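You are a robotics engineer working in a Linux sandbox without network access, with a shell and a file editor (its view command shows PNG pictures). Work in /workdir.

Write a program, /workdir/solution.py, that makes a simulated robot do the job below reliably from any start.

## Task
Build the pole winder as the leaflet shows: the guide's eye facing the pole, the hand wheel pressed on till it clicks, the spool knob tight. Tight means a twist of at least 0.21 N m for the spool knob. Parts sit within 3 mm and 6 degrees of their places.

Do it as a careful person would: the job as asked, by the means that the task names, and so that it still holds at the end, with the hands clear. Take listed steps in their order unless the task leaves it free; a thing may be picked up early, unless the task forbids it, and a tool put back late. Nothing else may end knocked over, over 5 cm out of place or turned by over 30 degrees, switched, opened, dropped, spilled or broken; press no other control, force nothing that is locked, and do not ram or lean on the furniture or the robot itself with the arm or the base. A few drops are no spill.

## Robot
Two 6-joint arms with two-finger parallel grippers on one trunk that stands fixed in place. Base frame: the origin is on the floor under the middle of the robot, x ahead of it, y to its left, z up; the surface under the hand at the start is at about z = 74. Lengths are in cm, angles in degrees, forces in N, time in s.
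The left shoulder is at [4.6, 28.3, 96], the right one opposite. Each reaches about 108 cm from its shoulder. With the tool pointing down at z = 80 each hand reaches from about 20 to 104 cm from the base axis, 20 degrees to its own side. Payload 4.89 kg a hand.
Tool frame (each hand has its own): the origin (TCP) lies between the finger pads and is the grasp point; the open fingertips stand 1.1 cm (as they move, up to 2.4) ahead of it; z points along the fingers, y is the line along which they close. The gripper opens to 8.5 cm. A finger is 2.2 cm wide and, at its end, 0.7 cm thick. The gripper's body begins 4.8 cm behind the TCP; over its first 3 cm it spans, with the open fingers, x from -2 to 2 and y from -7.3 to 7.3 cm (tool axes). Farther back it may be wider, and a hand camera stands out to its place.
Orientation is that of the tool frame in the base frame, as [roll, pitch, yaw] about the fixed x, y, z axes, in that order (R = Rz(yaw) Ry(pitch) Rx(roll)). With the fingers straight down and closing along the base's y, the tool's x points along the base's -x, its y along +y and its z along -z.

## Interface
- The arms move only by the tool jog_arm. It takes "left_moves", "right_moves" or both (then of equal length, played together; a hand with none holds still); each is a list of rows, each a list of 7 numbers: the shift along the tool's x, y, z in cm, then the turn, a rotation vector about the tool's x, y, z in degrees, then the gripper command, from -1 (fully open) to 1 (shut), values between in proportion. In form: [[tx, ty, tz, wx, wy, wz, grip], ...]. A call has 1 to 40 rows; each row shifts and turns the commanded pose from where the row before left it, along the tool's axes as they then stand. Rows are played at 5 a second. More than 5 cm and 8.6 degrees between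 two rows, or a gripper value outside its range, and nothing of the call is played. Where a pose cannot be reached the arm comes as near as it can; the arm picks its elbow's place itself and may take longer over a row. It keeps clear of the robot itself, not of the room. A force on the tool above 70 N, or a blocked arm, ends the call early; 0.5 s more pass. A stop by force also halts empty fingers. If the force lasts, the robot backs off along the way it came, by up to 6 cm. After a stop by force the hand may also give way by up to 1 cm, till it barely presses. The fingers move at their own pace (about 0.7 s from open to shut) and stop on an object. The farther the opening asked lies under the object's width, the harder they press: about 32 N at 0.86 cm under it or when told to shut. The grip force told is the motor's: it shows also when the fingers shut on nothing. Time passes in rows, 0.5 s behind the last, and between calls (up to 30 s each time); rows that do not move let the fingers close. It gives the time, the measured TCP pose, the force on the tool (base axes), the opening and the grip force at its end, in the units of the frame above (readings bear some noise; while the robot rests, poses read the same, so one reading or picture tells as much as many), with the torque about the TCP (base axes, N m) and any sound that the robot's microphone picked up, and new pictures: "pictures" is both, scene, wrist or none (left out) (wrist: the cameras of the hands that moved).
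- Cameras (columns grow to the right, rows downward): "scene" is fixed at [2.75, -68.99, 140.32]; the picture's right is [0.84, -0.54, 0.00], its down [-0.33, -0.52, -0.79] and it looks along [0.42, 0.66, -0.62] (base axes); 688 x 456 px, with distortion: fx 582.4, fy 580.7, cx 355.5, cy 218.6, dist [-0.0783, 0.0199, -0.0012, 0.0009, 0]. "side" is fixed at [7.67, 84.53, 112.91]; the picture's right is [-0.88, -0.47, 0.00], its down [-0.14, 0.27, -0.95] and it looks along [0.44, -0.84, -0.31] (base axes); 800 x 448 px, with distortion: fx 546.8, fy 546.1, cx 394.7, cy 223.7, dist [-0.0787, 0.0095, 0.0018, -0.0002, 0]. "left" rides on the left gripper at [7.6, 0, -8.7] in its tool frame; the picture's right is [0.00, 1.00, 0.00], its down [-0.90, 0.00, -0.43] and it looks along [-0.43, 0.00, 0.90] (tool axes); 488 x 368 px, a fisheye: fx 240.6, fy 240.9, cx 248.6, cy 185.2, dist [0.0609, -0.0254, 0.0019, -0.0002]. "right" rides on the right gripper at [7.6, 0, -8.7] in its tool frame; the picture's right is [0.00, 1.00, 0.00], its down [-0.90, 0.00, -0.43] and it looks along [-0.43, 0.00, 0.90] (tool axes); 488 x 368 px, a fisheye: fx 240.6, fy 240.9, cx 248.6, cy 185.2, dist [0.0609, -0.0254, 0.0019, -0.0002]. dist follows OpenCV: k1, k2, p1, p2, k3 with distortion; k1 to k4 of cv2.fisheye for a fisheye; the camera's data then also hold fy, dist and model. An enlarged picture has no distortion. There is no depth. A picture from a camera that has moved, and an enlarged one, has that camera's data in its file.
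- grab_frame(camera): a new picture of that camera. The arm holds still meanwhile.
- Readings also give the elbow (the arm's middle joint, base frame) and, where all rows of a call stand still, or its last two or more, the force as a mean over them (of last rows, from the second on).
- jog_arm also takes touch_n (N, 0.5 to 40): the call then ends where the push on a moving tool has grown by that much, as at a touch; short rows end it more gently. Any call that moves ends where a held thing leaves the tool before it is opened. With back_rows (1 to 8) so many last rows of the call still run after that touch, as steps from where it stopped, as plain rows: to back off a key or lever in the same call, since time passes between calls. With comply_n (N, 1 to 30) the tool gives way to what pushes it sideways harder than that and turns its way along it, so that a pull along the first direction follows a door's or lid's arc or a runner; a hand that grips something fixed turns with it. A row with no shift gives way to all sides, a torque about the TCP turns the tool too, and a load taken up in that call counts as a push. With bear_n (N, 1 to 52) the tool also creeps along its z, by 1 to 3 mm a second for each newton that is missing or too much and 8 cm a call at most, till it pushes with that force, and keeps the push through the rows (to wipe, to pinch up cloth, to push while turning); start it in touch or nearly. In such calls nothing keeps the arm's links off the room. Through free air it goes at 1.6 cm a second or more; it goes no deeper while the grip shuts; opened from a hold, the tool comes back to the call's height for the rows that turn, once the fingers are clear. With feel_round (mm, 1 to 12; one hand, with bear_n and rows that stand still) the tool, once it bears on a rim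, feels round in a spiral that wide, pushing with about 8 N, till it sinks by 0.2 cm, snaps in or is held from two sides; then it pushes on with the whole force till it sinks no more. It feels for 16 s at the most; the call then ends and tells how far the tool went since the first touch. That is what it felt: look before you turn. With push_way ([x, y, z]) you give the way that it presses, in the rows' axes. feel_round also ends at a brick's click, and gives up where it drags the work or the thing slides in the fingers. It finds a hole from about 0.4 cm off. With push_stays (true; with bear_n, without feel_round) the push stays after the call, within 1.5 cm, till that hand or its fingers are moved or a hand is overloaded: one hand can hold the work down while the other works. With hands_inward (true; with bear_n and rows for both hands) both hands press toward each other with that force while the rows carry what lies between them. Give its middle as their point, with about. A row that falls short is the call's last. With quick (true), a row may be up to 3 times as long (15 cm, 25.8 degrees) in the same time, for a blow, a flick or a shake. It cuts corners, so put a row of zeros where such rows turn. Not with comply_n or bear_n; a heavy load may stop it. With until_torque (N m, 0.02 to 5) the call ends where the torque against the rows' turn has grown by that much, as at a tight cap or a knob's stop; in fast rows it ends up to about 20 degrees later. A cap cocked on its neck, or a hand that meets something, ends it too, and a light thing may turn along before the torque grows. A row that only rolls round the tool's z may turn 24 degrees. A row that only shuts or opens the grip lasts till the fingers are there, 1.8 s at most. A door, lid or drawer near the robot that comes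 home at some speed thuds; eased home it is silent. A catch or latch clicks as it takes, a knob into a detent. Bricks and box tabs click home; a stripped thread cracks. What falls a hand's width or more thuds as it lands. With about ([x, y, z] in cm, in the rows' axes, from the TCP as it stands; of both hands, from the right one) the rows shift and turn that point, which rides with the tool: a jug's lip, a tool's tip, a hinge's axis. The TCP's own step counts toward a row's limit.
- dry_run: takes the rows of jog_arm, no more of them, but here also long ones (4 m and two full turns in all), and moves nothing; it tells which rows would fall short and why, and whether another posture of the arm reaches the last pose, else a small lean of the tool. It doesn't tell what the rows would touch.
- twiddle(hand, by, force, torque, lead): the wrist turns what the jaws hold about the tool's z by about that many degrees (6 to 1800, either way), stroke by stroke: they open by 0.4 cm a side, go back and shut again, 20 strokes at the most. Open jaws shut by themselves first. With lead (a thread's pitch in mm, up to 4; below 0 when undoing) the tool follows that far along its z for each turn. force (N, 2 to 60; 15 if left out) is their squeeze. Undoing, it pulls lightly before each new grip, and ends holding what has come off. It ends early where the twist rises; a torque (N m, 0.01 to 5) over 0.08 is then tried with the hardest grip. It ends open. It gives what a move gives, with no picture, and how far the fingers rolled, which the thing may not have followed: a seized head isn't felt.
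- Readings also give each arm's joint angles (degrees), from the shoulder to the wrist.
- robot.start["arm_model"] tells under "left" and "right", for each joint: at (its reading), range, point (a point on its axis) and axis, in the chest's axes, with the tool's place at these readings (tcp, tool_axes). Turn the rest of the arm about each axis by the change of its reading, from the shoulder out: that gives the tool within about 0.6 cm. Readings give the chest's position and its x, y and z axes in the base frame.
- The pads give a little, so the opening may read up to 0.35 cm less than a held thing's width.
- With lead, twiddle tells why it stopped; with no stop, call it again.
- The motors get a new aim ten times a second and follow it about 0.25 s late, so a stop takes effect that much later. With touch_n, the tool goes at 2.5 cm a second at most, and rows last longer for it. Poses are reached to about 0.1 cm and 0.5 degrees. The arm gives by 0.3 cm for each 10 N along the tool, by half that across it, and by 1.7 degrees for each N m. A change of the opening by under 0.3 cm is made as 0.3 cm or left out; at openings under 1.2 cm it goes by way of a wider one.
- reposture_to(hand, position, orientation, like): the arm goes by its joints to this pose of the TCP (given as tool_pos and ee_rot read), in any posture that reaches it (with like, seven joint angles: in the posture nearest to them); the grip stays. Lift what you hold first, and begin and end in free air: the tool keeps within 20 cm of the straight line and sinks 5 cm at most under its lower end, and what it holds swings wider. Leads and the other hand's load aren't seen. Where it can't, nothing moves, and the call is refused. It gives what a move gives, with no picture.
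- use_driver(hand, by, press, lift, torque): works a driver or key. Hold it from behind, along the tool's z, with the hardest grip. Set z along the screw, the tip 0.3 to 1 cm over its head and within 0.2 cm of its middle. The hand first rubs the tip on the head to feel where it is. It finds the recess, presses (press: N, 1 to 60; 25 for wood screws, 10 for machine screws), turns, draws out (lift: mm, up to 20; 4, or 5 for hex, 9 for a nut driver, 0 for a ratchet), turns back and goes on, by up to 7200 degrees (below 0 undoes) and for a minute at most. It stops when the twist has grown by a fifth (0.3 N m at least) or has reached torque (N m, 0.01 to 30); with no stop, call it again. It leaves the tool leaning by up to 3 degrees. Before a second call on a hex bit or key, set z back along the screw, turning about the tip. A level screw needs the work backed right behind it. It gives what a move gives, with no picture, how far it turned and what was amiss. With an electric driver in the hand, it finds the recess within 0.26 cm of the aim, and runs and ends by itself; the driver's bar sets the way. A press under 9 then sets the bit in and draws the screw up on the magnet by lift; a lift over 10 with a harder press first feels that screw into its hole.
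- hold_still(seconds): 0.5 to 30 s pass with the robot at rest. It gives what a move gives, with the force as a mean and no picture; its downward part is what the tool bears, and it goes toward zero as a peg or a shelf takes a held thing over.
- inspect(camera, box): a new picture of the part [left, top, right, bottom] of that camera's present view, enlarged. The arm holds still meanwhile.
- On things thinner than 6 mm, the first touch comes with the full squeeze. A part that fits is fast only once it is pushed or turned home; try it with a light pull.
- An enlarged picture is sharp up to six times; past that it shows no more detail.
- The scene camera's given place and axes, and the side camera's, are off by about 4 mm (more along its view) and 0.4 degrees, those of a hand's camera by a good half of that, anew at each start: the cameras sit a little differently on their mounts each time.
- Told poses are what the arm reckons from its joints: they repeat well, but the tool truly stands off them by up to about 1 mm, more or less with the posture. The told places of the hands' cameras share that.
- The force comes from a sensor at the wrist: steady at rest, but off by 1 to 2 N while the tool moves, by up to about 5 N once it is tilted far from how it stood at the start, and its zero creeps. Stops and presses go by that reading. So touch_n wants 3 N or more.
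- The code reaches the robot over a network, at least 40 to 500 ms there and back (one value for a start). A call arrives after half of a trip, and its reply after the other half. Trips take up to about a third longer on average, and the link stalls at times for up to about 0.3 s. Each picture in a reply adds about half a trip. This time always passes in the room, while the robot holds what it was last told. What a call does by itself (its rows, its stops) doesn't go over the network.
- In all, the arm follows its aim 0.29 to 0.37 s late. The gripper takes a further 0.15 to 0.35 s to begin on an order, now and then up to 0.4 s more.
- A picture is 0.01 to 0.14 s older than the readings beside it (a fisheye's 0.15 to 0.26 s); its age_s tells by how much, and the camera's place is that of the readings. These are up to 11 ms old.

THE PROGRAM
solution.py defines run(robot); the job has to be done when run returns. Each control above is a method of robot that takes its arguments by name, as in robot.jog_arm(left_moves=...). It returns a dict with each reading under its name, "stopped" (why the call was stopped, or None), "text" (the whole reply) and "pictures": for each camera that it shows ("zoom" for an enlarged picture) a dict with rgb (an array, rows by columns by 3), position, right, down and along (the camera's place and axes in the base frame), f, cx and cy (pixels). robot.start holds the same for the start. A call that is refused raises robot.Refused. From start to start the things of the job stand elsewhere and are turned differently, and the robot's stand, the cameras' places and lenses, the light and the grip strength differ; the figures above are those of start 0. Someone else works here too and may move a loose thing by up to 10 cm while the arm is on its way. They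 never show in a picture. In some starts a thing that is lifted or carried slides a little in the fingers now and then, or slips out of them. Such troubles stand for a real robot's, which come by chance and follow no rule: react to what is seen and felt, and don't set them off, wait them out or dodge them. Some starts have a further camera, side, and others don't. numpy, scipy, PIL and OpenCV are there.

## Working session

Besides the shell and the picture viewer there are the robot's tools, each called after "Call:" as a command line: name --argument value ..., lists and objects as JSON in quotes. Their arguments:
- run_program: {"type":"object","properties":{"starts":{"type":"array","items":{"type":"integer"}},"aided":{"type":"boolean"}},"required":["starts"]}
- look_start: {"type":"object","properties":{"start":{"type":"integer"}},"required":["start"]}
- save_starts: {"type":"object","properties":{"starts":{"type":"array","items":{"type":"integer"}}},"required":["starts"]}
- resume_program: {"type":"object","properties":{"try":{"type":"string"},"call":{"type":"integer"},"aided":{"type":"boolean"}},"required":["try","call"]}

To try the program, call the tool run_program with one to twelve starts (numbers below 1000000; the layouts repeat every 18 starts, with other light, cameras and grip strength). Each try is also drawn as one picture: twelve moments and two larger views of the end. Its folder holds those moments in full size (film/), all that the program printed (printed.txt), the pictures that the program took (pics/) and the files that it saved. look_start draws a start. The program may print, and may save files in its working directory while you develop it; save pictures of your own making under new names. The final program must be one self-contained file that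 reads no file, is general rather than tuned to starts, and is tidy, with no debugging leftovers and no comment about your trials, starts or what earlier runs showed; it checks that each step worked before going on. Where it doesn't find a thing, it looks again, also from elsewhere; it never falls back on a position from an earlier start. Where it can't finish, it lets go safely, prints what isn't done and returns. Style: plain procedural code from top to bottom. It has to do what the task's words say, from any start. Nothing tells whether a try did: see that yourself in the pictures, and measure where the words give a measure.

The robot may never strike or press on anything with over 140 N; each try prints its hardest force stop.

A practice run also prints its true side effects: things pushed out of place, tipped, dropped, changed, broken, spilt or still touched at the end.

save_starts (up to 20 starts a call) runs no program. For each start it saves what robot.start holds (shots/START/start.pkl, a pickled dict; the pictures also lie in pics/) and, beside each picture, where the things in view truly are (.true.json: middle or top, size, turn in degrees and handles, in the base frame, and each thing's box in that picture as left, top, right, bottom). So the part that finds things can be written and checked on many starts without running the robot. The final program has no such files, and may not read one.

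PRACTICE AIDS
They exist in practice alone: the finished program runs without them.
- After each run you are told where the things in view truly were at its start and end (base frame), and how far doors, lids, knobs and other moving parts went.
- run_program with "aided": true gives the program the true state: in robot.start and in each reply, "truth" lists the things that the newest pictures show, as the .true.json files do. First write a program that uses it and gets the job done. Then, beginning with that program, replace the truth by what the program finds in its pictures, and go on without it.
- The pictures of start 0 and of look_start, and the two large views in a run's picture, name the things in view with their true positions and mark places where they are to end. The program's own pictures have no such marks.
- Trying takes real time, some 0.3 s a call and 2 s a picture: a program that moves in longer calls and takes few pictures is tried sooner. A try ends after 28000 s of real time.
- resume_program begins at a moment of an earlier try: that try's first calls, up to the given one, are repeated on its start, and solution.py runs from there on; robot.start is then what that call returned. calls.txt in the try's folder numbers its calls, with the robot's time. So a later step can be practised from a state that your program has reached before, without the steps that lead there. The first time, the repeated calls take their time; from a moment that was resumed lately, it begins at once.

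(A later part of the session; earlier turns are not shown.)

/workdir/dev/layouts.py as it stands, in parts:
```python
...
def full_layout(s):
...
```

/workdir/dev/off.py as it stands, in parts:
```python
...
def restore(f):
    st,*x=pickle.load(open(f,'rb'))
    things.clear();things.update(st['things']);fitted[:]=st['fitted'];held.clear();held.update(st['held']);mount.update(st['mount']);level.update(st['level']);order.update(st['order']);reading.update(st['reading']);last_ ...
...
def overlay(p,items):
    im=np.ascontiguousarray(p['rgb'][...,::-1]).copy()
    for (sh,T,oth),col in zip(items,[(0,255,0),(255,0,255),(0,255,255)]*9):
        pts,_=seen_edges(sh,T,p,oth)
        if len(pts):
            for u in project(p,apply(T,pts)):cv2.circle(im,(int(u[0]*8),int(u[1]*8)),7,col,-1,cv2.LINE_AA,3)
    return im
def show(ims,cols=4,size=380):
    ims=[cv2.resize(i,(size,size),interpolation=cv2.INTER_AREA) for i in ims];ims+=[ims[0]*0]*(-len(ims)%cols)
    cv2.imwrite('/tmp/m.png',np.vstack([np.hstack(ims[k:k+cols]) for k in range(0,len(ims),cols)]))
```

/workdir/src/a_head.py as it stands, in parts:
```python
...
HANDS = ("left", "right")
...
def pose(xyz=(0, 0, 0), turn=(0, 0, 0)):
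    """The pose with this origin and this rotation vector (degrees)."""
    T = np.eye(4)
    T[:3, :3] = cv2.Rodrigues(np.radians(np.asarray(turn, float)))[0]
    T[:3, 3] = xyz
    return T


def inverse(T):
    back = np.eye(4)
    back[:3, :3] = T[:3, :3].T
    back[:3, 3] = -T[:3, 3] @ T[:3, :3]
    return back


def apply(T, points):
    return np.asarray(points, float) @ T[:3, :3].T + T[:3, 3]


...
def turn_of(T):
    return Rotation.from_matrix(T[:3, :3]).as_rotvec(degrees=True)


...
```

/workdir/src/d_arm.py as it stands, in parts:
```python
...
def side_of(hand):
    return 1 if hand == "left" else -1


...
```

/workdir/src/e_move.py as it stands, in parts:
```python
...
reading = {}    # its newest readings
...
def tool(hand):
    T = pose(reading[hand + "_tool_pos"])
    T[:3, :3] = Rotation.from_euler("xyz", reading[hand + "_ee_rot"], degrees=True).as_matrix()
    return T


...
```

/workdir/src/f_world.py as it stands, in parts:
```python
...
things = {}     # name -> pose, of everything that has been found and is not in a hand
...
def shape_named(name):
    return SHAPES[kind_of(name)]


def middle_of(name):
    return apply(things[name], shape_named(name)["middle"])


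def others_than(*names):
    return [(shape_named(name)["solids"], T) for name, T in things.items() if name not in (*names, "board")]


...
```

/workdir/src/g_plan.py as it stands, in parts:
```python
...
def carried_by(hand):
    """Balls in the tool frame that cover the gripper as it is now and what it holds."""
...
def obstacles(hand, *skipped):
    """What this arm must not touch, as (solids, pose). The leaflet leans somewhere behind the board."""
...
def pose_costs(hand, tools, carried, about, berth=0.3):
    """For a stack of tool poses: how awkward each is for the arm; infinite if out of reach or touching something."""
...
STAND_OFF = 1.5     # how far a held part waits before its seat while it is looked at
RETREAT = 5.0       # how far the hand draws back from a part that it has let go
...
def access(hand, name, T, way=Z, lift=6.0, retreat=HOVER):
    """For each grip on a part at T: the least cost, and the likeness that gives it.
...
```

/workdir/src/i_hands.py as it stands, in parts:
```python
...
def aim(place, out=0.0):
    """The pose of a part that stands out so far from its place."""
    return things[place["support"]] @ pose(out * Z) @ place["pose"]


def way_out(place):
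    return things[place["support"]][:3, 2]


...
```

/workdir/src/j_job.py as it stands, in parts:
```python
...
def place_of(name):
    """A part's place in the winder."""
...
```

```bash
cd /workdir && cat src/i_hands.py; cat dev/hook.py
```

```text
# ---------------------------------------------------------------- taking parts

def nearest_likeness(name, T, to):
    return min(T @ likenesses(kind_of(name)), key=lambda like: gap(like, to)[1])


def last_look(hand, name):
    """Notes a part's pose more exactly from where the hand is; gives the quality of the match."""
    shape, was = shape_named(name), things[name]
    pics = [picture(hand, points_of(name, was, 1.0))]
    lies_level = np.abs(was[2, :3]).max() > 0.998
    spread = ROLLING if name == "pole" else STANDING if lies_level else (0.3, 0.3, 0.1, 4, 4, 10)
    starts = [was, *islice(scan(shape, shifted(was, middle_of(name) * [-1, -1, 0]), pics, middle_of(name), 1.5), 2)]
    T, match = best_fit(shape, starts, pics, spread, others_than(name))
    things[name] = nearest_likeness(name, T, was)
    return match


def holds(hand, width):
    return -0.6 < opening(hand) - width < 0.35 and reading[hand + "_gripper_force"] > 1.5


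def let_go(hand, width):
    """Opens the fingers a little and draws the hand back along them."""
    held.pop(hand, None)
    set_opening(hand, width + SLACK)
    move(hand, [tool(hand) @ pose(-RETREAT * Z)], 1.5)


def close_on(hand, grasp, width, soft=False):
    """Leads the open hand in along its fingers and shuts it; False, and back out, if it doesn't hold that width."""
    if move(hand, [grasp @ pose(-4 * Z)], 2.0, touch_n=10) and move(hand, [grasp], 0.4, touch_n=7):
        set_opening(hand, width - 0.5 if soft else 0)
        if holds(hand, width):
            return True
    let_go(hand, width)
    return False


def take(name, plan, good_match):
    """Picks a part up as planned; False if it isn't where it was noted or doesn't come into the fingers."""
    hand, width, grip = plan["hand"], plan["width"], plan["take"] @ plan["grip"]
    near = middle_of(name)
    order_opening(hand, width + SLACK)
    if not travel(hand, things[name] @ grip @ pose(-HOVER * Z)):
        return False
    if last_look(hand, name) < good_match:
        search(name, near)
        return False
    grasp = things[name] @ grip
    if not has_room(hand, [grasp], width + SLACK, name) or not close_on(hand, grasp, width, soft=name == "pad"):
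        return False
    held[hand] = dict(name=name, width=width, seat=inverse(plan["grip"]))
    del things[name]
    move(hand, [shifted(grasp, 1.0 * Z), shifted(grasp, 6.0 * Z)], 1.5)
    return not has_lost(hand)


def steady(hand, name):
    """Holds a fitted part fast with this hand."""
    cost, turns = access(hand, name, things[name], lift=0, retreat=RETREAT)
    grips, widths, costs = grips_of(kind_of(name))
    k = np.argmin(cost + costs)
    grasp = things[name] @ turns[k] @ grips[k]
    order_opening(hand, widths[k] + SLACK)
    return np.isfinite(cost[k]) and travel(hand, grasp @ pose(-RETREAT * Z)) and close_on(hand, grasp, widths[k])


def in_hand(hand):
    return tool(hand) @ held[hand]["seat"]


def has_lost(hand):
    """Whether the held part has left the fingers; if so, the hand draws back and the spot is noted."""
    if holds(hand, held[hand]["width"]):
        return False
    last_seen[held[hand]["name"]] = np.array([*in_hand(hand)[:2, 3], level["board"]])
    let_go(hand, held[hand]["width"])
    return True


# ---------------------------------------------------------------- seeing parts at their places
# A place is a dict: the "support" that takes the part, the part's "pose" in the support's frame, and the "depth"
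# by which it slides in, against the support's z, to get there.

IN_FINGERS = (0.5, 0.1, 0.5, 0.07, 8, 0.07)


def aim(place, out=0.0):
    """The pose of a part that stands out so far from its place."""
    return things[place["support"]] @ pose(out * Z) @ place["pose"]


def way_out(place):
    return things[place["support"]][:3, 2]


def refit(name, pics, spread, screens=(), starts=()):
    """Brings a thing's pose up to date; False if the pictures don't show it near where it was."""
    T, match = best_fit(shape_named(name), [things[name], *starts], pics, spread, [*others_than(name), *screens])
    if match > CONVINCING:
        note(name, T)
    return match > CONVINCING


def pictures_of(points, hands):
    """Pictures of the points from where these hands are, and last a wide one of the base."""
    return [picture(hand, points) for hand in hands] + [picture(hands[-1], points_of("base", things["base"]))]


def sight_support(support, pics, screens):
    """Brings the poses of the base and of a support up to date, and shifts each picture's camera so that it sees
    the support just there; False if the base doesn't show."""
    if support == "board":
        return True
    base = things["base"]
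    moved = scan(SHAPES["base"], pose(base[2, 3] * Z), pics[-1:], base[:3, 3], 11)
    starts = [min(T, T @ pose(turn=180 * Z), key=lambda T: gap(T, base)[1]) for T in islice(moved, 2)]
    if not refit("base", pics, STANDING, screens, starts):
        return False
    if support != "base":
        play_ends = [things[support] @ pose(s * 0.4 * Z) for s in SIDES if support == "pole"]
        refit(support, pics, (0.15, 0.15, 0.01, 0.02, 0.02, 0.02), screens, play_ends)
    for pic in pics:
        seen = fit(shape_named(support), things[support], [pic], (0.1,) * 3 + (0.01,) * 3, FINE,
                   [*others_than(support), *screens])
        pic["T"] = things[support] @ inverse(seen) @ pic["T"]
    return True


def sight_held(hand, pics, least_gain=-1.0):
    """Brings the held part's seat in the fingers up to date: it may have slid or turned there. The seat stays as
    it is unless another matches the pictures better by least_gain."""
    shape, others, seat = shape_named(held[hand]["name"]), others_than(), held[hand]["seat"]

    def settled(T):
        T = fit(shape, T, pics, IN_FINGERS, COARSE + FINE, others, tool(hand))
        far, turn = gap(T @ pose(shape["middle"]), in_hand(hand) @ pose(shape["middle"]))
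        return quality(shape, T, pics, others) - 0.04 * far - 0.0015 * turn, T

    fits = [settled(in_hand(hand))]
    if fits[0][0] < 0.78 - max(least_gain, 0):
        slides = [x for x in np.arange(-4.9, 5, 0.7) if abs(x) < shape["size"].max() / 2]
        slips = [pose(1.5 * Z, turn * Y) @ pose((x, 0, z - 1.5))
                 for turn, x, z in product(range(-30, 31, 10), slides, np.arange(-0.7, 2.2, 0.7))]
        middle = apply(seat, shape["middle"])
        slips += [pose(middle, s * turn * Y) @ pose(-middle) for s in SIDES for turn in range(45, 106, 15)]
        fits += [settled(T) for T in likeliest(shape, tool(hand) @ np.array(slips) @ seat, pics, others, 6)]
    match, seen = max(fits, key=lambda candidate: candidate[0])
    if match > fits[0][0] + least_gain:
        held[hand]["seat"] = inverse(tool(hand)) @ settled(seen)[1]


def sight_placed(name, place, pics):
    """Notes a part that stands at its place or a little off it; False if the pictures don't show it there."""
    shape = shape_named(name)
    sight_support(place["support"], pics, [(shape["solids"], aim(place))])
    starts = [aim(place, out) for out in np.arange(0.7, place["depth"], 0.7)]
    if name in ("pan", "pole"):
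        length = np.eye(3)[shape["size"].argmax()]
        starts += [aim(place, 0.4) @ pose(s * by * length) for s in SIDES for by in (0.7, 1.4, 2.1)]
    things[name] = aim(place)
    if refit(name, pics, (0.3, 0.3, 0.3, 3, 3, 3), (), starts):
        return True
    del things[name]
    return False


def offset(name, place):
    """How far a part stands out of its place, how far beside it, and by how many degrees it is turned."""
    T, goal = things[name], aim(place)
    x, y, z = (T - goal)[:3, 3] @ things[place["support"]][:3, :3]
    return z, np.hypot(x, y), gap(T, goal)[1] if shape_named(name)["spin"] else angle(T[:3, 2], goal[:3, 2])


# ---------------------------------------------------------------- putting parts in

KNOB_TWIST = 0.21       # N m, the least that counts as tight
THREAD_PITCH = 1.25     # mm
THREAD_LENGTH = 0.65    # cm, by which the knob is screwed down
LET_FALL = {"pad": 2.0}     # how far over its place a part is let go, for the hand to stay clear of the pole


def load(hand):
    """The force on the tool that comes of its touching something."""
    return np.array(reading[hand + "_wrist_force"]) - tare[hand]


def unload(hand, way):
    """Draws back along way until the tool hardly presses."""
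    for _ in range(3):
        if load(hand) @ way > 4:
            move(hand, [shifted(tool(hand), 0.035 * (load(hand) @ way - 1) * way)], 0.15)


def slide_in(hand, goal, way, depth):
    """Leads the held part in against way; False if it won't go home. Where it binds, the hand gives way to the side;
    where it bears on the rim, the hand feels round for the fit."""
    def at(out):
        return shifted(goal, out * way) @ inverse(held[hand]["seat"])

    def left_to_go():
        return (in_hand(hand) - goal)[:3, 3] @ way

    def is_over_with():
        return left_to_go() < 0.15 or not holds(hand, held[hand]["width"])

    move(hand, [at(depth + STAND_OFF / 2), at(depth + 0.35)], 0.6, touch_n=10)
    for _ in range(4):
        out = left_to_go()
        stops = [tool(hand), at(max(out - 0.8, 0.3)), at(0.3), at(-0.3)] if out > 0.3 else [tool(hand), at(-0.3)]
        rows = [row for a, b, step in zip(stops, stops[1:], (0.12, 0.4, 0.12)) for row in rows_through(hand, [a, b], step)]
        play(hand, rows + still(hand, 2), touch_n=8)
        out = left_to_go()
        for _ in range(8):
            if is_over_with() or load(hand) @ way > 12 or left_to_go() < out - 0.5:
                break
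            aside = load(hand) - (load(hand) @ way) * way
            move(hand, [shifted(tool(hand), 0.02 * aside * (np.linalg.norm(aside) > 1.5) - 0.15 * way)], 0.1)
        if is_over_with():
            break
        if left_to_go() > out - 0.2:
            if left_to_go() < 0.45:
                break
            unload(hand, way)
            play(hand, still(hand, 5), bear_n=12, feel_round=3, push_way=[float(v) for v in -way @ tool(hand)[:3, :3]])
            if left_to_go() > out - 0.2:
                break
        goal = shifted(in_hand(hand), -left_to_go() * way)
    is_home = left_to_go() < 0.45
    unload(hand, way)
    return is_home


def press(hand, way):
    """Pushes against way, a little harder each time, till something clicks; False if nothing does."""
    for _ in range(10):
        if "snap" not in sounds and load(hand) @ way < 35:
            play(hand, rows_through(hand, [tool(hand), shifted(tool(hand), -0.25 * way)], 0.1) + still(hand, 2))
    unload(hand, way)
    return "snap" in sounds


def press_wheel_on(hand, goal, way, depth):
    """Slides the wheel onto the pole, which the other hand holds, and presses it home: as it is held or, if it
    slides in the fingers, with their tips. False if it doesn't click."""
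    helper = other_hand(hand)
    if not steady(helper, "pole"):
        return False
    width = opening(helper)
    sounds.clear()
    if slide_in(hand, goal, way, depth) and not press(hand, way):
        let_go(hand, held[hand]["width"])
        set_opening(hand, 0)
        tip = min(apply(tool(hand), [(s * 1.1, 0, fingertip(0.5)) for s in SIDES]), key=lambda point: point @ way)
        on_face = shifted(tool(hand), apply(goal, SHAPES["wheel"]["size"] * Z) - tip)
        move(hand, [shifted(on_face, 1.2 * way)], 0.5, touch_n=8)
        move(hand, [shifted(on_face, -0.5 * way)], 0.15, touch_n=5)
        press(hand, way)
    let_go(helper, width)
    return "snap" in sounds


def screw_knob_on(hand, goal, way, depth):
    """Sets the knob on its post and turns it down till it is tight; False, with the knob taken off again, if it
    binds early or doesn't come tight."""
    if not slide_in(hand, shifted(goal, THREAD_LENGTH * way), way, depth - THREAD_LENGTH):
        return False
    rolled, whole_way = 0, 3600 * THREAD_LENGTH / THREAD_PITCH
    for margin in (1.55, 1.55, 1.55, 1.25):
        reply = call("twiddle", hand=hand, by=900, torque=margin * KNOB_TWIST, lead=THREAD_PITCH)
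        rolled += reply["fingers rolled"]
        if reply["stopped"]:
            break
    if "twist" in (reply["stopped"] or "") and rolled > 0.8 * whole_way:
        return True
    for _ in range(2 + int(rolled / 700)):
        if call("twiddle", hand=hand, by=-700, lead=-THREAD_PITCH)["stopped"]:
            break
    set_opening(hand, 0)
    return False


def insert(hand, place):
    """Puts the held part into its place in the way that its kind asks for; False if it won't go home."""
    name, depth = held[hand]["name"], place["depth"]
    tare[hand] = np.array(reading[hand + "_wrist_force"])
    if place["support"] == "board":
        for out, step in ((0.8, 0.5), (-0.3, 0.12)):
            move(hand, [aim(place, out) @ inverse(held[hand]["seat"])], step, touch_n=5)
        return True
    if name not in ("wheel", "knob"):
        over = LET_FALL.get(name, 0)
        return slide_in(hand, aim(place, over), way_out(place), depth - over)
    if (press_wheel_on if name == "wheel" else screw_knob_on)(hand, aim(place), way_out(place), depth):
        fastened.append(name)
    return name in fastened


def can_set_at(hand, place):
    """Whether the hand, as it holds the part now, can set it at this place and open there."""
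    over = 0 if place["support"] == "board" else LET_FALL.get(held[hand]["name"], 0)
    tools = [aim(place, out) @ inverse(held[hand]["seat"]) for out in (over + 0.1, place["depth"] + STAND_OFF)]
    return has_room(hand, tools, held[hand]["width"] + 0.8)


def go_before(hand, place):
    """Brings the held part to where it waits before its place; False if it doesn't get there. The last stretch is
    straight, and begins with a look at how the part sits in the fingers."""
    def waiting(farther):
        return aim(place, place["depth"] + STAND_OFF + farther) @ inverse(held[hand]["seat"])

    out = (tool(hand) - waiting(0))[:3, 3] @ way_out(place)
    far, turn = gap(tool(hand), waiting(out))
    if far > 1.5 or turn > 15 or not -5 < out < 10:
        stretch = np.array([waiting(farther) for farther in range(1, 10)])
        out = np.cumprod(np.isfinite(pose_costs(hand, stretch, carried_by(hand), obstacles(hand)))).sum()
        if not travel(hand, waiting(out)):
            return False
        sight_held(hand, [picture(hand, points_of(held[hand]["name"], in_hand(hand), 1.5))], 0.12)
    if not has_room(hand, [waiting(out), waiting(0)], held[hand]["width"]):
        return False
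    return move(hand, [waiting(max(out, 0)), waiting(0)], 0.5, touch_n=10)


def put(hand, place):
    """Carries the held part to its place, puts it in and lets go; False if it is still held, was lost or isn't seen."""
    name, width, helper = held[hand]["name"], held[hand]["width"], other_hand(hand)
    views = []
    for _ in range(5):
        arrived = go_before(hand, place)
        if has_lost(hand):
            return False
        if not arrived:
            park(helper)
            continue
        meant = aim(place)
        site = np.vstack([points_of(name, meant, 1.5), points_of(name, in_hand(hand), 1.0)])
        hands = [hand]
        if take_view(helper, site, 30, [dict(T=tool(hand) @ CAMERA), *views], points_of(name, in_hand(hand))):
            hands.append(helper)
        pics = pictures_of(site, hands)
        views.append(pics[-1])
        if not sight_support(place["support"], pics, [(shape_named(name)["solids"], in_hand(hand))]):
            continue
        sight_held(hand, pics[:len(hands)])
        if gap(aim(place), meant)[0] > 1.5:
            continue
        if not can_set_at(hand, place):
            park(helper)
            hands = [hand]
        if has_lost(hand) or not can_set_at(hand, place):
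            return False
        if insert(hand, place) or hand not in held or not holds(hand, width):
            let_go(hand, width)
            last_seen[name] = aim(place)[:3, 3]
            return sight_placed(name, place, pictures_of(points_of(name, aim(place), 2.0), hands))
    go_before(hand, place)
    return False


def on_board_at(T):
    return dict(support="board", pose=inverse(things["board"]) @ T, depth=1.0)


def put_aside(hand):
    """Sets the held part down on a free spot of the board."""
    name = held[hand]["name"]
    park(other_hand(hand))
    places = (on_board_at(T @ turn) for T in spare_places(name, tool(hand)[:3, 3]) for turn in likenesses(kind_of(name)))
    for place in islice(filter(lambda place: can_set_at(hand, place), places), 5):
        put(hand, place)
        if hand not in held:
            return



# ================= dev hook
import pickle as _pk, time as _time, os as _os, traceback as _tb
np.set_printoptions(precision=2,suppress=True,linewidth=200)
_D=dict(n=0,truth={},first={},depth=0,img=0)
_LOG=open('log.txt','w')
def log(*a):
    print('%3d %5.0f'%(_D['n'],reading.get('time',0)),*a,file=_LOG,flush=True)
_call=call
def call(control,**k):
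    r=_call(control,**k);_D['n']+=1
    if r.get('truth'):_D['truth']=r['truth']
    if _D.get('sl') and _D['sl'][0] in held:
        h,g,w=_D['sl'];f=load(h);_D['tr'].append('%.2f:%.0f/%.0f'%((in_hand(h)-g)[:3,3]@w,f@w,np.linalg.norm(f-(f@w)*w)))
    if control!='inspect':
        h='left' if 'left_moves' in k or k.get('hand')=='left' else 'right'
        opt={a:b for a,b in k.items() if not a.endswith('_moves') and a not in('push_way','hand')}
        F=np.array(r[h+'_wrist_force'])
        extra=[x for x in r if not x.startswith(('left_','right_','chest','hardest press','stops so','stopped in')) and 'joints allow' not in x and x not in('time','stopped','text','pictures','truth')]
        st=(r['stopped'] or '').split('; the commanded')[0].replace('the force on the tool changed by as much as was asked','touch').replace('stopped in row ','').replace(' (%s hand)'%h,'')
        if (st and not(st.endswith('touch') and k.get('touch_n')==8)) or extra or np.linalg.norm(F)>22 or 'bear_n' in k or control!='jog_arm':
            log('   .',h[0],control if control!='jog_arm' else '',*opt.values(),'F',F.round(0),'w',r[h+'_width'],st,{x[-24:]:r[x] for x in extra} or '')
    return r
def draw(tag,pics,items):
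    for j,p in enumerate(pics):
        im=np.ascontiguousarray(p['rgb'][...,::-1]).copy()
        for (sh,T,oth),col in zip(items,[(0,255,0),(255,0,255),(0,255,255)]):
            pts,_=seen_edges(sh,T,p,oth)
            if len(pts):
                for u in project(p,apply(T,pts)):cv2.circle(im,(int(u[0]*8),int(u[1]*8)),7,col,-1,cv2.LINE_AA,3)
        _os.makedirs('dbg',exist_ok=True);cv2.imwrite('dbg/%03d_%s_%d.jpg'%(_D['n'],tag.replace(' ',''),j),im,[1,90])
def d6(A,B):
    D=inverse(A)@B;return np.r_[D[:3,3],turn_of(D)]
def lean(pics):return [{k:v for k,v in p.items() if k not in('slopes','soft','edges')} for p in pics]
def keep(tag,*x):
    _os.makedirs('dbg',exist_ok=True);_pk.dump((dict(things=dict(things),fitted=list(fitted),held={h:dict(v) for h,v in held.items()},mount=dict(mount),level=dict(level),order=dict(order),last_seen=dict(last_seen),fastened=list(fastened),reading={k:v for k,v in reading.items() if k not in('pictures','truth')}),*x),open('dbg/%03d_%s.pkl'%(_D['n'],tag.replace(' ','')),'wb'))
_picture=picture
def picture(hand,points):
    p=_picture(hand,points);_D['last']=p;return p
_candidates=candidates
def candidates(name,pics,middle,radius,fallen=False):
    t=_time.process_time();c=_candidates(name,pics,middle,radius,fallen)
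    if c:
        m=apply(c[0][1],shape_named(name)['middle']);rival=[q for q,T in c if np.linalg.norm(apply(T,shape_named(name)['middle'])-m)>2]
        log('cand',name,'q %.2f/%.2f'%(c[0][0],rival[0] if rival else 0),m.round(1),'r',radius,'tilt %.0f'%angle(c[0][1][:3,2],Z),'fallen' if fallen else '','%.0fs'%(_time.process_time()-t))
    else:log('cand',name,'nothing')
    if not c or c[0][0]<CONVINCING or fallen:
        _D['img']+=1
        if _D['img']<16:keep('cand'+name,lean(pics),middle,radius,fallen)
    return c
_calibrate=calibrate
def calibrate(pics):
    q=_calibrate(pics);log('calibrate %.2f'%q,len(pics),level['board'].round(2),*[d6(np.eye(4),mount[h]) for h in HANDS]);return q
_last_look=last_look
def last_look(hand,name):
    was=things[name];q=_last_look(hand,name);p=[_D['last']];sh=shape_named(name)
    log('  last_look q %.2f'%q,d6(was,things[name]));draw('look'+name,p,[(sh,things[name],others_than(name))]);return q
_best_fit=best_fit
def best_fit(*a):
    T,q=_best_fit(*a);_D['q']=q;return T,q
_refit=refit
def refit(name,pics,spread,screens=(),starts=()):
    was=things[name];sh=shape_named(name);o=others_than(name)+list(screens)
    if not screens:keep('refit'+name,lean(pics))
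    ok=_refit(name,pics,spread,screens,starts);d=d6(was,things[name])
    if not screens or _D['q']<.55 or abs(d[:3]).max()>.15 or abs(d[3:]).max()>.8:log('  refit',name,'' if ok else 'NO','q %.2f'%_D['q'],d)
    if not screens:draw('placed'+name,pics,[(sh,things[name],o)])
    return ok
_sight_held=sight_held
def sight_held(hand,pics,*a):
    was=held[hand]['seat'];name=held[hand]['name'];sh=shape_named(name)
    if not a:keep('sight'+name,hand,lean(pics))
    _sight_held(hand,pics,*a);D=held[hand]['seat']@inverse(was);support=place_of(name)['support']
    if a and held[hand]['seat'] is was:return
    log('  SLIP' if a else '  sight','q %.2f'%quality(sh,in_hand(hand),pics,others_than()),len(pics),'slip',np.r_[D[[0,1,2],3],turn_of(D)[1]],'w',opening(hand))
    draw('sight'+name,pics,[(sh,in_hand(hand),others_than()),(shape_named(support),things[support],others_than(support)+[(sh['solids'],in_hand(hand))])])
_slide_in=slide_in
def slide_in(hand,goal,way,*a,**k):
    _D['sl']=(hand,goal,way);_D['tr']=[];ok=_slide_in(hand,goal,way,*a,**k);_D['sl']=None
    if len(_D['tr'])>3 or not ok:log('   trace',*_D['tr'][1:])
    log('  slide_in',ok,d6(goal,in_hand(hand)) if hand in held else '');return ok
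_plan_carry=plan_carry
def plan_carry(name,*a):
    t=_time.process_time();p=_plan_carry(name,*a)
    log('PLAN',name,p and (p['hand'],'w',float(p['width']),'cost %.1f'%p['cost'],'tilt %.0f'%angle((things[name]@p['take']@p['grip'])[:3,2],-Z),'SPARE' if 'spare' in p else ''),'%.0fs'%(_time.process_time()-t));return p
_travel=travel
def travel(hand,goal):
    n=_D['n'];ok=_travel(hand,goal)
    if not ok:log('  travel failed' if n!=_D['n'] else '  no route',hand,goal[:3,3].round(0))
    return ok
_holds=holds
def holds(hand,width):
    ok=_holds(hand,width)
    if not ok:log('   NOT holding',opening(hand),reading[hand+'_gripper_force'])
    return ok
_close_on=close_on
def close_on(hand,grasp,width,*a,**k):
    ok=_close_on(hand,grasp,width,*a,**k)
    if not ok or not fitted:log('  close_on',ok,'w',opening(hand),reading[hand+'_gripper_force'])
    return ok
_tpe=tell_pole_ends
def tell_pole_ends():
    was=things['pole'];global quality;_q=quality;qs=[]
    def quality(*a,**k):qs.append(_q(*a,**k));return qs[-1]
    _tpe();quality=_q;log('  pole ends',np.array(qs),'FLIPPED' if was[:3,2]@things['pole'][:3,2]<0 else '')
_search=search
def search(name,near):
    log('SEARCH',name,near.round(1));ok=_search(name,near)
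    k=kind_of(name);tr=[(t['centre'],t['tilt']) for t in _D['truth'] if k in t['name']] if isinstance(_D['truth'],list) else ''
    log('  found' if ok else '  NOT found',middle_of(name).round(1) if ok else '','z axis',things[name][:3,2].round(2) if ok else '','true',*tr);return ok
_put_aside=put_aside
def put_aside(hand):
    log('PUT ASIDE');keep('aside',hand);return _put_aside(hand)
_steady=steady
def steady(hand,name):
    ok=_steady(hand,name)
    if not ok:log('STEADY failed');keep('steady',hand)
    return ok
_take=take
def take(name,plan,good):
    ok=_take(name,plan,good);h=plan['hand']
    if 'rng' not in _D:
        _D['rng']=np.random.default_rng(int(abs(mount['left'][0,3])*1e7));_D['drop']=[n for n in STEPS if _D['rng'].random()<DROP];log('will drop',_D['drop']) if DROP else 0
    if ok and name in _D['drop']:
        _D['drop'].remove(name);r=_D['rng'];a=r.uniform(0,6.28);T=tool(h).copy();T[:3,:3]=pose(turn=r.uniform(5,25)*np.array([np.cos(a),np.sin(a),0]))[:3,:3]@T[:3,:3]
        move(h,[T]);set_opening(h,held[h]['width']+1);set_opening(h,0);log('DROPPED',name);return not has_lost(h)
    return ok
_fit_part=fit_part
def fit_part(name):
    if name in fitted:return True
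    keep('step'+name)
    if name==STOP_AT:return False
    ok=_fit_part(name);log('DONE' if ok else 'FAILED',name,np.round(offset(name,place_of(name)),2) if name in things else '');return ok
_run=run
def run(robot):
    global build
    try:
        if RESUME:
            st=_pk.loads(__import__('base64').b64decode(RESUME));_D['n']=st['n']
            things.update(st['things']);fitted.extend(st['fitted']);held.update(st['held']);mount.update(st['mount']);level.update(st['level']);order.update(st['order']);last_seen.update(st.get('last_seen',{}));fastened.extend(st.get('fastened',[]))
            link['robot']=robot;reading.update(st['reading']);call('hold_still',seconds=.5)
            robot.start.setdefault('pictures',{}).update(st['lens'])
            build()
        else:_run(robot)
        log('END',len(fitted))
    except Exception:
        log(_tb.format_exc());print(_tb.format_exc()[-600:])
```

```bash
cd /workdir && cat dev/off.py dev/t_plan.py dev/t_fallen.py dev/ed.py dev/sm.sh dev/lg.sh dev/build.py; ls runs/022_start104/dbg | tail -8; tail -8 runs/022_start104/log.txt | cut -c1-200
```

```text
import glob,pickle,time,sys
exec(''.join(open(f).read() for f in sorted(glob.glob('/workdir/src/*.py'))))
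np.set_printoptions(precision=2,suppress=True,linewidth=200)
def restore(f):
    st,*x=pickle.load(open(f,'rb'))
    things.clear();things.update(st['things']);fitted[:]=st['fitted'];held.clear();held.update(st['held']);mount.update(st['mount']);level.update(st['level']);order.update(st['order']);reading.update(st['reading']);last_seen.clear();last_seen.update(st.get('last_seen',{}));fastened[:]=st.get('fastened',[]);return x
def d6(A,B):
    D=inverse(A)@B;return np.r_[D[:3,3],turn_of(D)]
def overlay(p,items):
    im=np.ascontiguousarray(p['rgb'][...,::-1]).copy()
    for (sh,T,oth),col in zip(items,[(0,255,0),(255,0,255),(0,255,255)]*9):
        pts,_=seen_edges(sh,T,p,oth)
        if len(pts):
            for u in project(p,apply(T,pts)):cv2.circle(im,(int(u[0]*8),int(u[1]*8)),7,col,-1,cv2.LINE_AA,3)
    return im
def show(ims,cols=4,size=380):
    ims=[cv2.resize(i,(size,size),interpolation=cv2.INTER_AREA) for i in ims];ims+=[ims[0]*0]*(-len(ims)%cols)
    cv2.imwrite('/tmp/m.png',np.vstack([np.hstack(ims[k:k+cols]) for k in range(0,len(ims),cols)]))
import time,sys
for f in 'src/a_head src/b_shapes src/c_fit src/d_arm src/e_move src/f_world src/g_plan src/h_look src/i_hands src/j_job dev/data dev/layouts'.split(): exec(open(f'{f}.py').read().split('\ndef run(')[0])
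np.set_printoptions(precision=1,suppress=True,linewidth=200)
def settool(h,T,w=8.5):
    reading[h+'_tool_pos']=T[:3,3];reading[h+'_ee_rot']=Rotation.from_matrix(T[:3,:3]).as_euler('xyz',degrees=True);reading[h+'_width']=w
def parkall():
    for h in HANDS:settool(h,pose((36, side_of(h) * 44, 112), 180 * Y))
def load(s):
    things.clear();L=full_layout(s)
    for t in L:
        k=NAMES[t['name']]
        if k=='leaflet':continue
        T=true_pose(t)
        if k=='board':
            T[2,3]=74.9
            if T[:2,1]@T[:2,3]<0:T=T@pose(turn=180*Z)
        if k in('pad','knob') and T[2,3]<74.75:
            B=[b for b in L if NAMES[b['name']]=='board'][0];a=pose(turn=B['yaw']*Z)[:3,0];a=a if a[1]<0 else -a
            T=pose(np.array(t['centre']),a*(25 if k=='pad' else 40))@pose(-SHAPES[k]['middle'])
        if k in('upright','bearing','keeper'):k+=' 2' if k+' 1' in things else ' 1'
        things[k]=T
if __name__=='__main__':
  for s in map(int,sys.argv[1:]):
    load(s);t0=time.time();out=f'{s}:'
    for name in STEPS:
        pl=place_of(name);G=aim(pl,LET_FALL.get(name,0));depth=pl['depth'];way=way_out(pl);parkall()
        hands=HANDS if name!='wheel' else ['left' if np.cross(G[:3,3],way)[2]>0 else 'right']
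        for k in range(2):
            p=plan_carry(name,G,way,depth,hands)
            if not p:out+=f' {name[:3]} NONE!';break
            E=p.get('spare',G)
            tl=lambda T:angle(T[:3,2],-Z)
            out+=' %s%s %s%.1f'%(name[:3],'*' if 'spare' in p else '',p['hand'][0].upper(),p['cost'])
            a,b=tl(things[name]@p['take']@p['grip']),tl(E@p['put']@p['grip'])
            if a+b>1:out+='/%.0f,%.0f'%(a,b)
            if name=='wheel' and 'spare' not in p:
                settool(p['hand'],aim(pl,depth+STAND_OFF)@p['put']@p['grip'],5.5);things.pop(name)
                c,_=access(other_hand(p['hand']),'pole',things['pole'],lift=0,retreat=RETREAT);out+=' steady %.1f'%c.min();parkall()
            things[name]=E
            if 'spare' not in p:break
        things[name]=aim(pl)
    print(out,'%.0fs'%(time.time()-t0),flush=True)
exec(open('dev/t_plan.py').read().split("if __name__")[0])
rng=np.random.default_rng(int(sys.argv[1]))
for s in map(int,sys.argv[1:]):
    load(s);out=f'{s}:'
    for name in STEPS:
        pl=place_of(name);G=aim(pl,LET_FALL.get(name,0));depth=pl['depth'];way=way_out(pl);parkall();sh=shape_named(name)
        hands=HANDS if name!='wheel' else ['left' if np.cross(G[:3,3],way)[2]>0 else 'right']
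        was=middle_of(name)
        for turn in ([] if name[-1]=='2' else [t for t in sh['fallen'] if t in(OVER,ON_BACK,ON_SIDE)]):
            while 1:
                T=pose((*(was[:2]+rng.uniform(-6,6,2)),0),rng.uniform(0,360)*Z);T=T@resting(sh,turn,floor_at(T[:3,3]))
                if crowding(np.column_stack([apply(T,sh['skin'][:,:3]),np.full(len(sh['skin']),.3)])[None],others_than(name))[0]<TOUCHING:break
            things[name]=T;out+=' %s/%s:'%(name[:3],{OVER:'over',ON_BACK:'back',ON_SIDE:'side'}[turn])
            for k in range(4):
                p=plan_carry(name,G,way,depth,hands)
                if not p:out+='NONE@%s'%T[:2,3].round(0);break
                things[name]=p.get('spare',G);out+='%s%.0f'%(p['hand'][0].upper(),p['cost'])
                if 'spare' not in p:break
        things[name]=aim(pl)
    print(out,flush=True)
def sub(f,*pairs):
    p='/workdir/'+(f if '/' in f else __import__('glob').glob(f'/workdir/src/{f}_*.py')[0][9:]);s=open(p).read()
    for a,b in zip(pairs[::2],pairs[1::2]):
        assert s.count(a)==1,(f,s.count(a),a[:60]);s=s.replace(a,b)
    open(p,'w').write(s)
def fn(f,name,new):
    """replace top-level function name by text new"""
    import re
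    p='/workdir/'+(f if '/' in f else __import__('glob').glob(f'/workdir/src/{f}_*.py')[0][9:]);s=open(p).read()
    m=re.search(r'^def %s\(.*?(?=^\S|\Z)'%name,s,re.S|re.M);assert m,name
    s=s[:m.start()]+(new.strip('\n')+'\n\n\n' if new.strip() else '')+s[m.end():];open(p,'w').write(s)
#!/bin/bash
for d in "$@"; do echo "== $d"; grep -E "will drop|DROPPED|SEARCH|found|FAILED|Error|PLAN.*None|SLIP|ASIDE|STEADY|slide_in False|END" $d/log.txt | cut -c1-${W:-170}; done
#!/bin/bash
# odd lines of logs
for d in "$@"; do echo "== $d"; grep -vE "last_look q 0\.[6-9]|sight q 0\.[6-9].*slip \[ *-?0\.[01]?[0-9]? +-?0\.[01]?[0-9]? +-?0\.[01]?[0-9]? +-?[012]\.|slide_in True|  refit (base|pole|upr).* q 0\.[6-9]|  refit [a-z 12]+  q 0\.[6-9]|^ *[0-9]+ +[0-9]+ DONE|cand .* q 0\.[5-9].* r (52|\[50|40)|PLAN .*'', *\) |PLAN .*''\) |close_on True|twiddle.*strokes|snap|  pole ends|calibrate 0\.[6-9]" $d/log.txt | cut -c1-${W:-150} | ${F:-cat}; done
import sys,glob,pickle,base64,re
# usage: build.py final | dev [stop_at] [state.pkl]
src=''.join(open(f).read() for f in sorted(glob.glob('src/*.py')))
if sys.argv[1]=='final':open('solution.py','w').write(src);sys.exit()
stop=sys.argv[2] if len(sys.argv)>2 else '';res=''
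if len(sys.argv)>3:
    st=pickle.load(open(sys.argv[3],'rb'))[0];st['n']=int(sys.argv[3].split('/')[-1][:3])
    st['lens']={h:dict(p,rgb=p['rgb']*0) for h,p in pickle.load(open('shots/0/start.pkl','rb'))['pictures'].items() if h in('left','right')}
    import numpy as np
    for p in st['lens'].values():p['rgb']=np.zeros((368,488,0),np.uint8)
    res=base64.b64encode(pickle.dumps(st)).decode();print('resume at call',st['n'])
open('solution.py','w').write(src+f'\nSTOP_AT={stop!r}\nRESUME={res!r}\nDROP={float(__import__("os").environ.get("DROP",0))}\n'+open('dev/hook.py').read())
415_sightspool.pkl
415_sightspool_0.jpg
415_sightspool_1.jpg
422_placedspool_0.jpg
422_placedspool_1.jpg
422_placedspool_2.jpg
422_refitspool.pkl
422_stepknob.pkl
404  1105   last_look q 0.94 [-0.03  0.04 -0.   -0.02 -0.03  0.42]
415  1131   sight q 0.84 2 slip [-0.11 -0.04 -0.01  0.16] w 4.33
417  1141   slide_in True [ 0.02  0.06 -0.03 -0.1  -0.25  0.01]
422  1146   refit spool  q 0.90 [-0.07  0.06 -0.04  0.07 -0.13  0.01]
422  1146 DONE spool [-0.04  0.09  0.14]
424  1157 PLAN knob None 2s
424  1157 FAILED knob [-9.95 35.85 15.05]
424  1157 END 11
```

```bash
cd /workdir && export OMP_NUM_THREADS=1 && cat > /tmp/a.py <<'E'
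exec(open('dev/off.py').read())
restore('runs/022_start104/dbg/422_stepknob.pkl')
for h in HANDS:print(h,tool(h)[:3,3])
name='knob';print(things[name],middle_of(name),apply(inverse(things['board']),middle_of(name)))
pl=place_of(name);G=aim(pl);way=way_out(pl)
def settool(h,T,w=8.5):
    reading[h+'_tool_pos']=T[:3,3];reading[h+'_ee_rot']=Rotation.from_matrix(T[:3,:3]).as_euler('xyz',degrees=True);reading[h+'_width']=w
for spot in ((44,48),(44,43),(34,38)):
  for h in HANDS:settool(h,pose((spot[0],side_of(h)*spot[1],112),180*Y))
  print(spot,[pose_costs(h,tool(h)[None],carried_by(h),obstacles(h)) for h in HANDS])
  for h in HANDS:
    t=access(h,name,things[name])[0];p=access(h,name,G,way,pl['depth']+STAND_OFF,RETREAT)[0]
    print(h,np.isfinite(t).sum(),np.isfinite(p).sum(),len(t))
print(G[:3,3],things['board'][:3,3],turn_of(things['board']))
E
python /tmp/a.py; grep -n "knob" runs/022_start104/log.txt | cut -c1-200
```

```text
left [47.89 16.71 88.56]
right [59.5   5.24 98.93]
[[ 0.98  0.19 -0.01 53.6 ]
 [-0.18  0.95 -0.26 51.94]
 [-0.04  0.26  0.96 74.22]
 [ 0.    0.    0.    1.  ]] [53.59 51.72 75.04] [-40.64  -1.26   0.11]
(44, 48) [array([0.]), array([inf])]
left 0 62 288
right 0 36 288
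(44, 43) [array([0.]), array([0.15])]
left 0 62 288
right 0 36 288
(34, 38) [array([0.12]), array([0.12])]
left 0 62 288
right 0 36 288
[47.93 16.51 84.06] [54.93 11.08 74.9 ] [  0.04   0.03 -89.9 ]
15: 39    90 cand knob q 0.85/0.02 [53.6 51.7 75. ] r 52 tilt 15  3s
137:424  1157 PLAN knob None 2s
138:424  1157 FAILED knob [-9.95 35.85 15.05]
```

```bash
cd /workdir && export OMP_NUM_THREADS=1 && head -20 runs/022_start104/log.txt | cut -c1-160; ls runs/022_start104; cat > /tmp/a.py <<'E'
exec(open('dev/t_plan.py').read().split("if __name__")[0])
for t in full_layout(14):
    print(t['name'],t['centre'],t.get('size'),t.get('yaw'),t.get('tilt'))
E
python /tmp/a.py
```

```text
  5    10 cand base q 0.79/0.56 [52.4 10.9 79.8] r [50 65] tilt 0  1s
 11    25 cand board q 0.68/0.49 [54.8 11.1 74.5] r 40 tilt 0  0s
 29    68 calibrate 0.77 8 74.92 [ 0.11 -0.14  0.36 -0.02 -0.08  0.2 ] [ 0.01 -0.2  -0.26 -0.14 -0.14 -0.15]
 39    90 cand pole q 0.57/0.24 [65.7 37.4 77.9] r 52 tilt 91  8s
 39    90 cand upright 1 q 0.81/0.74 [ 54.1 -25.   80.3] r 52 tilt 0  6s
 39    90 cand upright 2 q 0.74/0.19 [ 61.9 -10.7  80.2] r 52 tilt 0  7s
 39    90 cand spool q 0.76/0.23 [56.  42.8 77.7] r 52 tilt 0  6s
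 39    90 cand wheel q 0.79/0.26 [ 47.  -22.6  76.3] r 52 tilt 0  4s
 39    90 cand keeper 1 q 0.80/0.78 [ 46.8 -12.7  75.6] r 52 tilt 0  2s
 39    90 cand keeper 2 q 0.78/0.00 [ 66.8 -23.7  75.6] r 52 tilt 0  2s
 39    90 cand pan q 0.68/0.44 [66.5  7.5 75.9] r 52 tilt 0  6s
 39    90 cand bearing 1 q 0.61/0.57 [ 60.4 -19.6  76. ] r 52 tilt 0  9s
 39    90 cand bearing 2 q 0.57/0.24 [53.2 -8.3 76. ] r 52 tilt 0  9s
 39    90 cand pad q 0.81/0.06 [39.4 18.2 75.2] r 52 tilt 23  5s
 39    90 cand knob q 0.85/0.02 [53.6 51.7 75. ] r 52 tilt 15  3s
 39    90 cand guide q 0.71/0.23 [53.4 33.5 78.4] r 52 tilt 0  5s
 40   123 PLAN upright 1 ('right', 'w', 5.6, 'cost 2.9', 'tilt 30', '') 1s
 42   128   last_look q 0.90 [ 0.02  0.04 -0.01 -0.01 -0.02  0.16]
 45   137   close_on True w 5.6 33.4
 46   140 will drop ['upright 1', 'keeper 2', 'wheel', 'guide']
calls.txt
dbg
film
film.png
log.txt
pics
printed.txt
solution.py
winder base [52.5, 11.0, 79.8] [29.0, 16.0, 9.9] -90.0 0
drip pan [66.5, 7.5, 75.9] [17.0, 5.6, 2.0] -90.0 0
upright [61.9, -10.8, 80.3] [2.2, 5.6, 10.8] 60.0 0
bearing [53.3, -8.4, 76.0] [3.0, 3.4, 2.2] 6.0 0
keeper [46.9, -12.7, 75.6] [2.2, 5.6, 1.4] 56.0 0
upright [54.2, -25.1, 80.3] [2.2, 5.6, 10.8] -149.0 0
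bearing [60.4, -19.7, 76.0] [3.0, 3.4, 2.2] -146.0 0
keeper [66.9, -23.8, 75.6] [2.2, 5.6, 1.4] -27.0 0
wrapped pole [65.8, 37.3, 77.9] [5.0, 5.0, 28.5] 0.0 90
felt brake pad [39.4, 18.2, 75.2] [4.0, 4.0, 1.0] 120.0 22
twine spool [56.1, 42.7, 77.6] [4.4, 4.4, 5.5] -94.0 0
twine guide [53.5, 33.5, 79.3] [1.9, 1.6, 8.8] -90.0 0
hand wheel [47.1, -22.6, 76.3] [5.6, 5.6, 2.9] 77.0 0
spool knob [53.7, 51.3, 75.7] [3.2, 3.2, 1.7] -113.0 0
pole rest [65.5, 38.0, 75.7] [15.0, 6.4, 1.7] -90.0 0
winder leaflet [84.0, 17.2, 87.3] [42.0, 19.3, 26.5] -86.0 0
winder board [55.0, 11.0, 74.4] [86.0, 30.0, 0.9] -90.0 0
```

```bash
cd /workdir && for s in 90 91 92; do echo == $s; awk '/DROPPED|NOT holding/{f=1} f' runs/022_start$s/log.txt | tail -14 | cut -c1-220; ls runs/022_start$s/dbg | grep cand; done
```

```text
== 90
 96   303 cand upright 1 q 0.37/0.35 [43.3 49.8 76.9] r 3 tilt 89 fallen 4s
106   331 cand upright 1 q 0.39/0.36 [65.7 54.4 76.3] r 58 tilt 91 fallen 31s
110   368 cand upright 1 q 0.34/0.31 [68.7 51.3 77.1] r 3 tilt 88 fallen 4s
114   381 cand upright 1 q 0.26/0.19 [56.9 54.  76.5] r 3 tilt 92 fallen 4s
118   393 cand upright 1 q 0.35/0.35 [47.9 12.7 78.5] r 3 tilt 90 fallen 3s
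123   410 cand upright 1 q 0.37/0.28 [ 66.1 -28.6  77.7] r 3 tilt 87 fallen 3s
132   433 cand upright 1 q 0.32/0.31 [ 67.  -16.2  76.4] r 58 tilt 92 fallen 40s
137   476 cand upright 1 q 0.42/0.33 [ 66.9 -15.9  75.9] r 3 tilt 90 fallen 3s
142   490 cand upright 1 q 0.29/0.27 [60.  49.5 78. ] r 3 tilt 91 fallen 4s
147   508 cand upright 1 q 0.38/0.36 [ 66.  -29.7  77.7] r 3 tilt 88 fallen 3s
152   522 cand upright 1 q 0.33/0.31 [47.4 12.7 78.5] r 3 tilt 90 fallen 3s
152   522   NOT found  z axis  true ([67.0, -16.2, 76.7], 90) ([44.3, -28.9, 80.3], 0)
152   522 FAILED upright 1 
153   529 END 0
055_candupright1.pkl
059_candupright1.pkl
063_candupright1.pkl
067_candupright1.pkl
071_candupright1.pkl
080_candupright1.pkl
084_candupright1.pkl
088_candupright1.pkl
092_candupright1.pkl
096_candupright1.pkl
106_candupright1.pkl
110_candupright1.pkl
114_candupright1.pkl
118_candupright1.pkl
123_candupright1.pkl
== 91
 81   260 DROPPED upright 2
 81   260    NOT holding 0.0 26.6
 83   265 SEARCH upright 2 [ 82.2 -14.4  75. ]
 87   272 cand upright 2 q 0.56/0.34 [ 77.  -13.9  77.5] r 20 tilt 91 fallen 11s
 91   290 cand upright 2 q 0.52/0.30 [ 77.1 -13.9  77.3] r 3 tilt 88 fallen 3s
 91   290   found [ 77.1 -13.9  77.3] z axis [ 0.99 -0.12  0.03] true ([75.5, -13.8, 79.2], 71) ([76.1, 17.5, 81.1], 0)
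 92   297 PLAN upright 2 None 0s
 92   297 FAILED upright 2 [ 1.29  8.8  88.32]
 92   297 END 1
087_candupright2.pkl
091_candupright2.pkl
== 92
 77   226   refit upright 1  q 0.83 [ 0.02  0.02 -0.07 -0.07  0.16  0.06]
 77   226 DONE upright 1 [-0.07  0.02  0.18]
 79   237 PLAN upright 2 ('left', 'w', 5.6, 'cost 1.2', 'tilt 15', '') 1s
 81   243   last_look q 0.92 [ 0.11  0.03 -0.01 -0.01  0.04  0.05]
 88   261 DROPPED upright 2
 88   261    NOT holding 0.0 36.3
 90   266 SEARCH upright 2 [ 58.7 -13.5  75. ]
 95   279 cand upright 2 q 0.54/0.43 [ 49.7 -15.7  76.6] r 20 tilt 89 fallen 11s
 99   297 cand upright 2 q 0.38/0.34 [ 49.2 -16.   76.5] r 3 tilt 84 fallen 3s
103   306 cand upright 2 q 0.52/0.51 [ 49.6 -14.6  78. ] r 3 tilt 94 fallen 3s
103   306   found [ 49.6 -14.6  78. ] z axis [ 0.97  0.24 -0.07] true ([48.8, -14.9, 78.2], 87) ([42.8, -9.1, 81.1], 0)
104   314 PLAN upright 2 None 0s
104   314 FAILED upright 2 [ 2.68 29.74 94.23]
104   314 END 1
051_candupright1.pkl
055_candupright1.pkl
095_candupright2.pkl
099_candupright2.pkl
103_candupright2.pkl
```

```bash
cd /workdir && export OMP_NUM_THREADS=1 && cat > /tmp/a.py <<'E'
exec(open('dev/off.py').read())
ims=[]
for f in ['runs/022_start90/dbg/055_candupright1.pkl','runs/022_start91/dbg/091_candupright2.pkl','runs/022_start92/dbg/103_candupright2.pkl']:
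    pics,mid,r,fl=restore(f);print(f,len(pics),mid,r)
    for p in pics[:2]:ims.append(overlay(p,[(shape_named(n),T,others_than(n)) for n,T in things.items() if n not in('board',)]))
show(ims,2,480)
E
python /tmp/a.py
```

```text
runs/022_start90/dbg/055_candupright1.pkl 2 [ 59.27 -18.49  75.02] 20
runs/022_start91/dbg/091_candupright2.pkl 2 [ 77.   -13.87  77.51] 3
runs/022_start92/dbg/103_candupright2.pkl 2 [ 48.03 -13.48  74.35] 3
```

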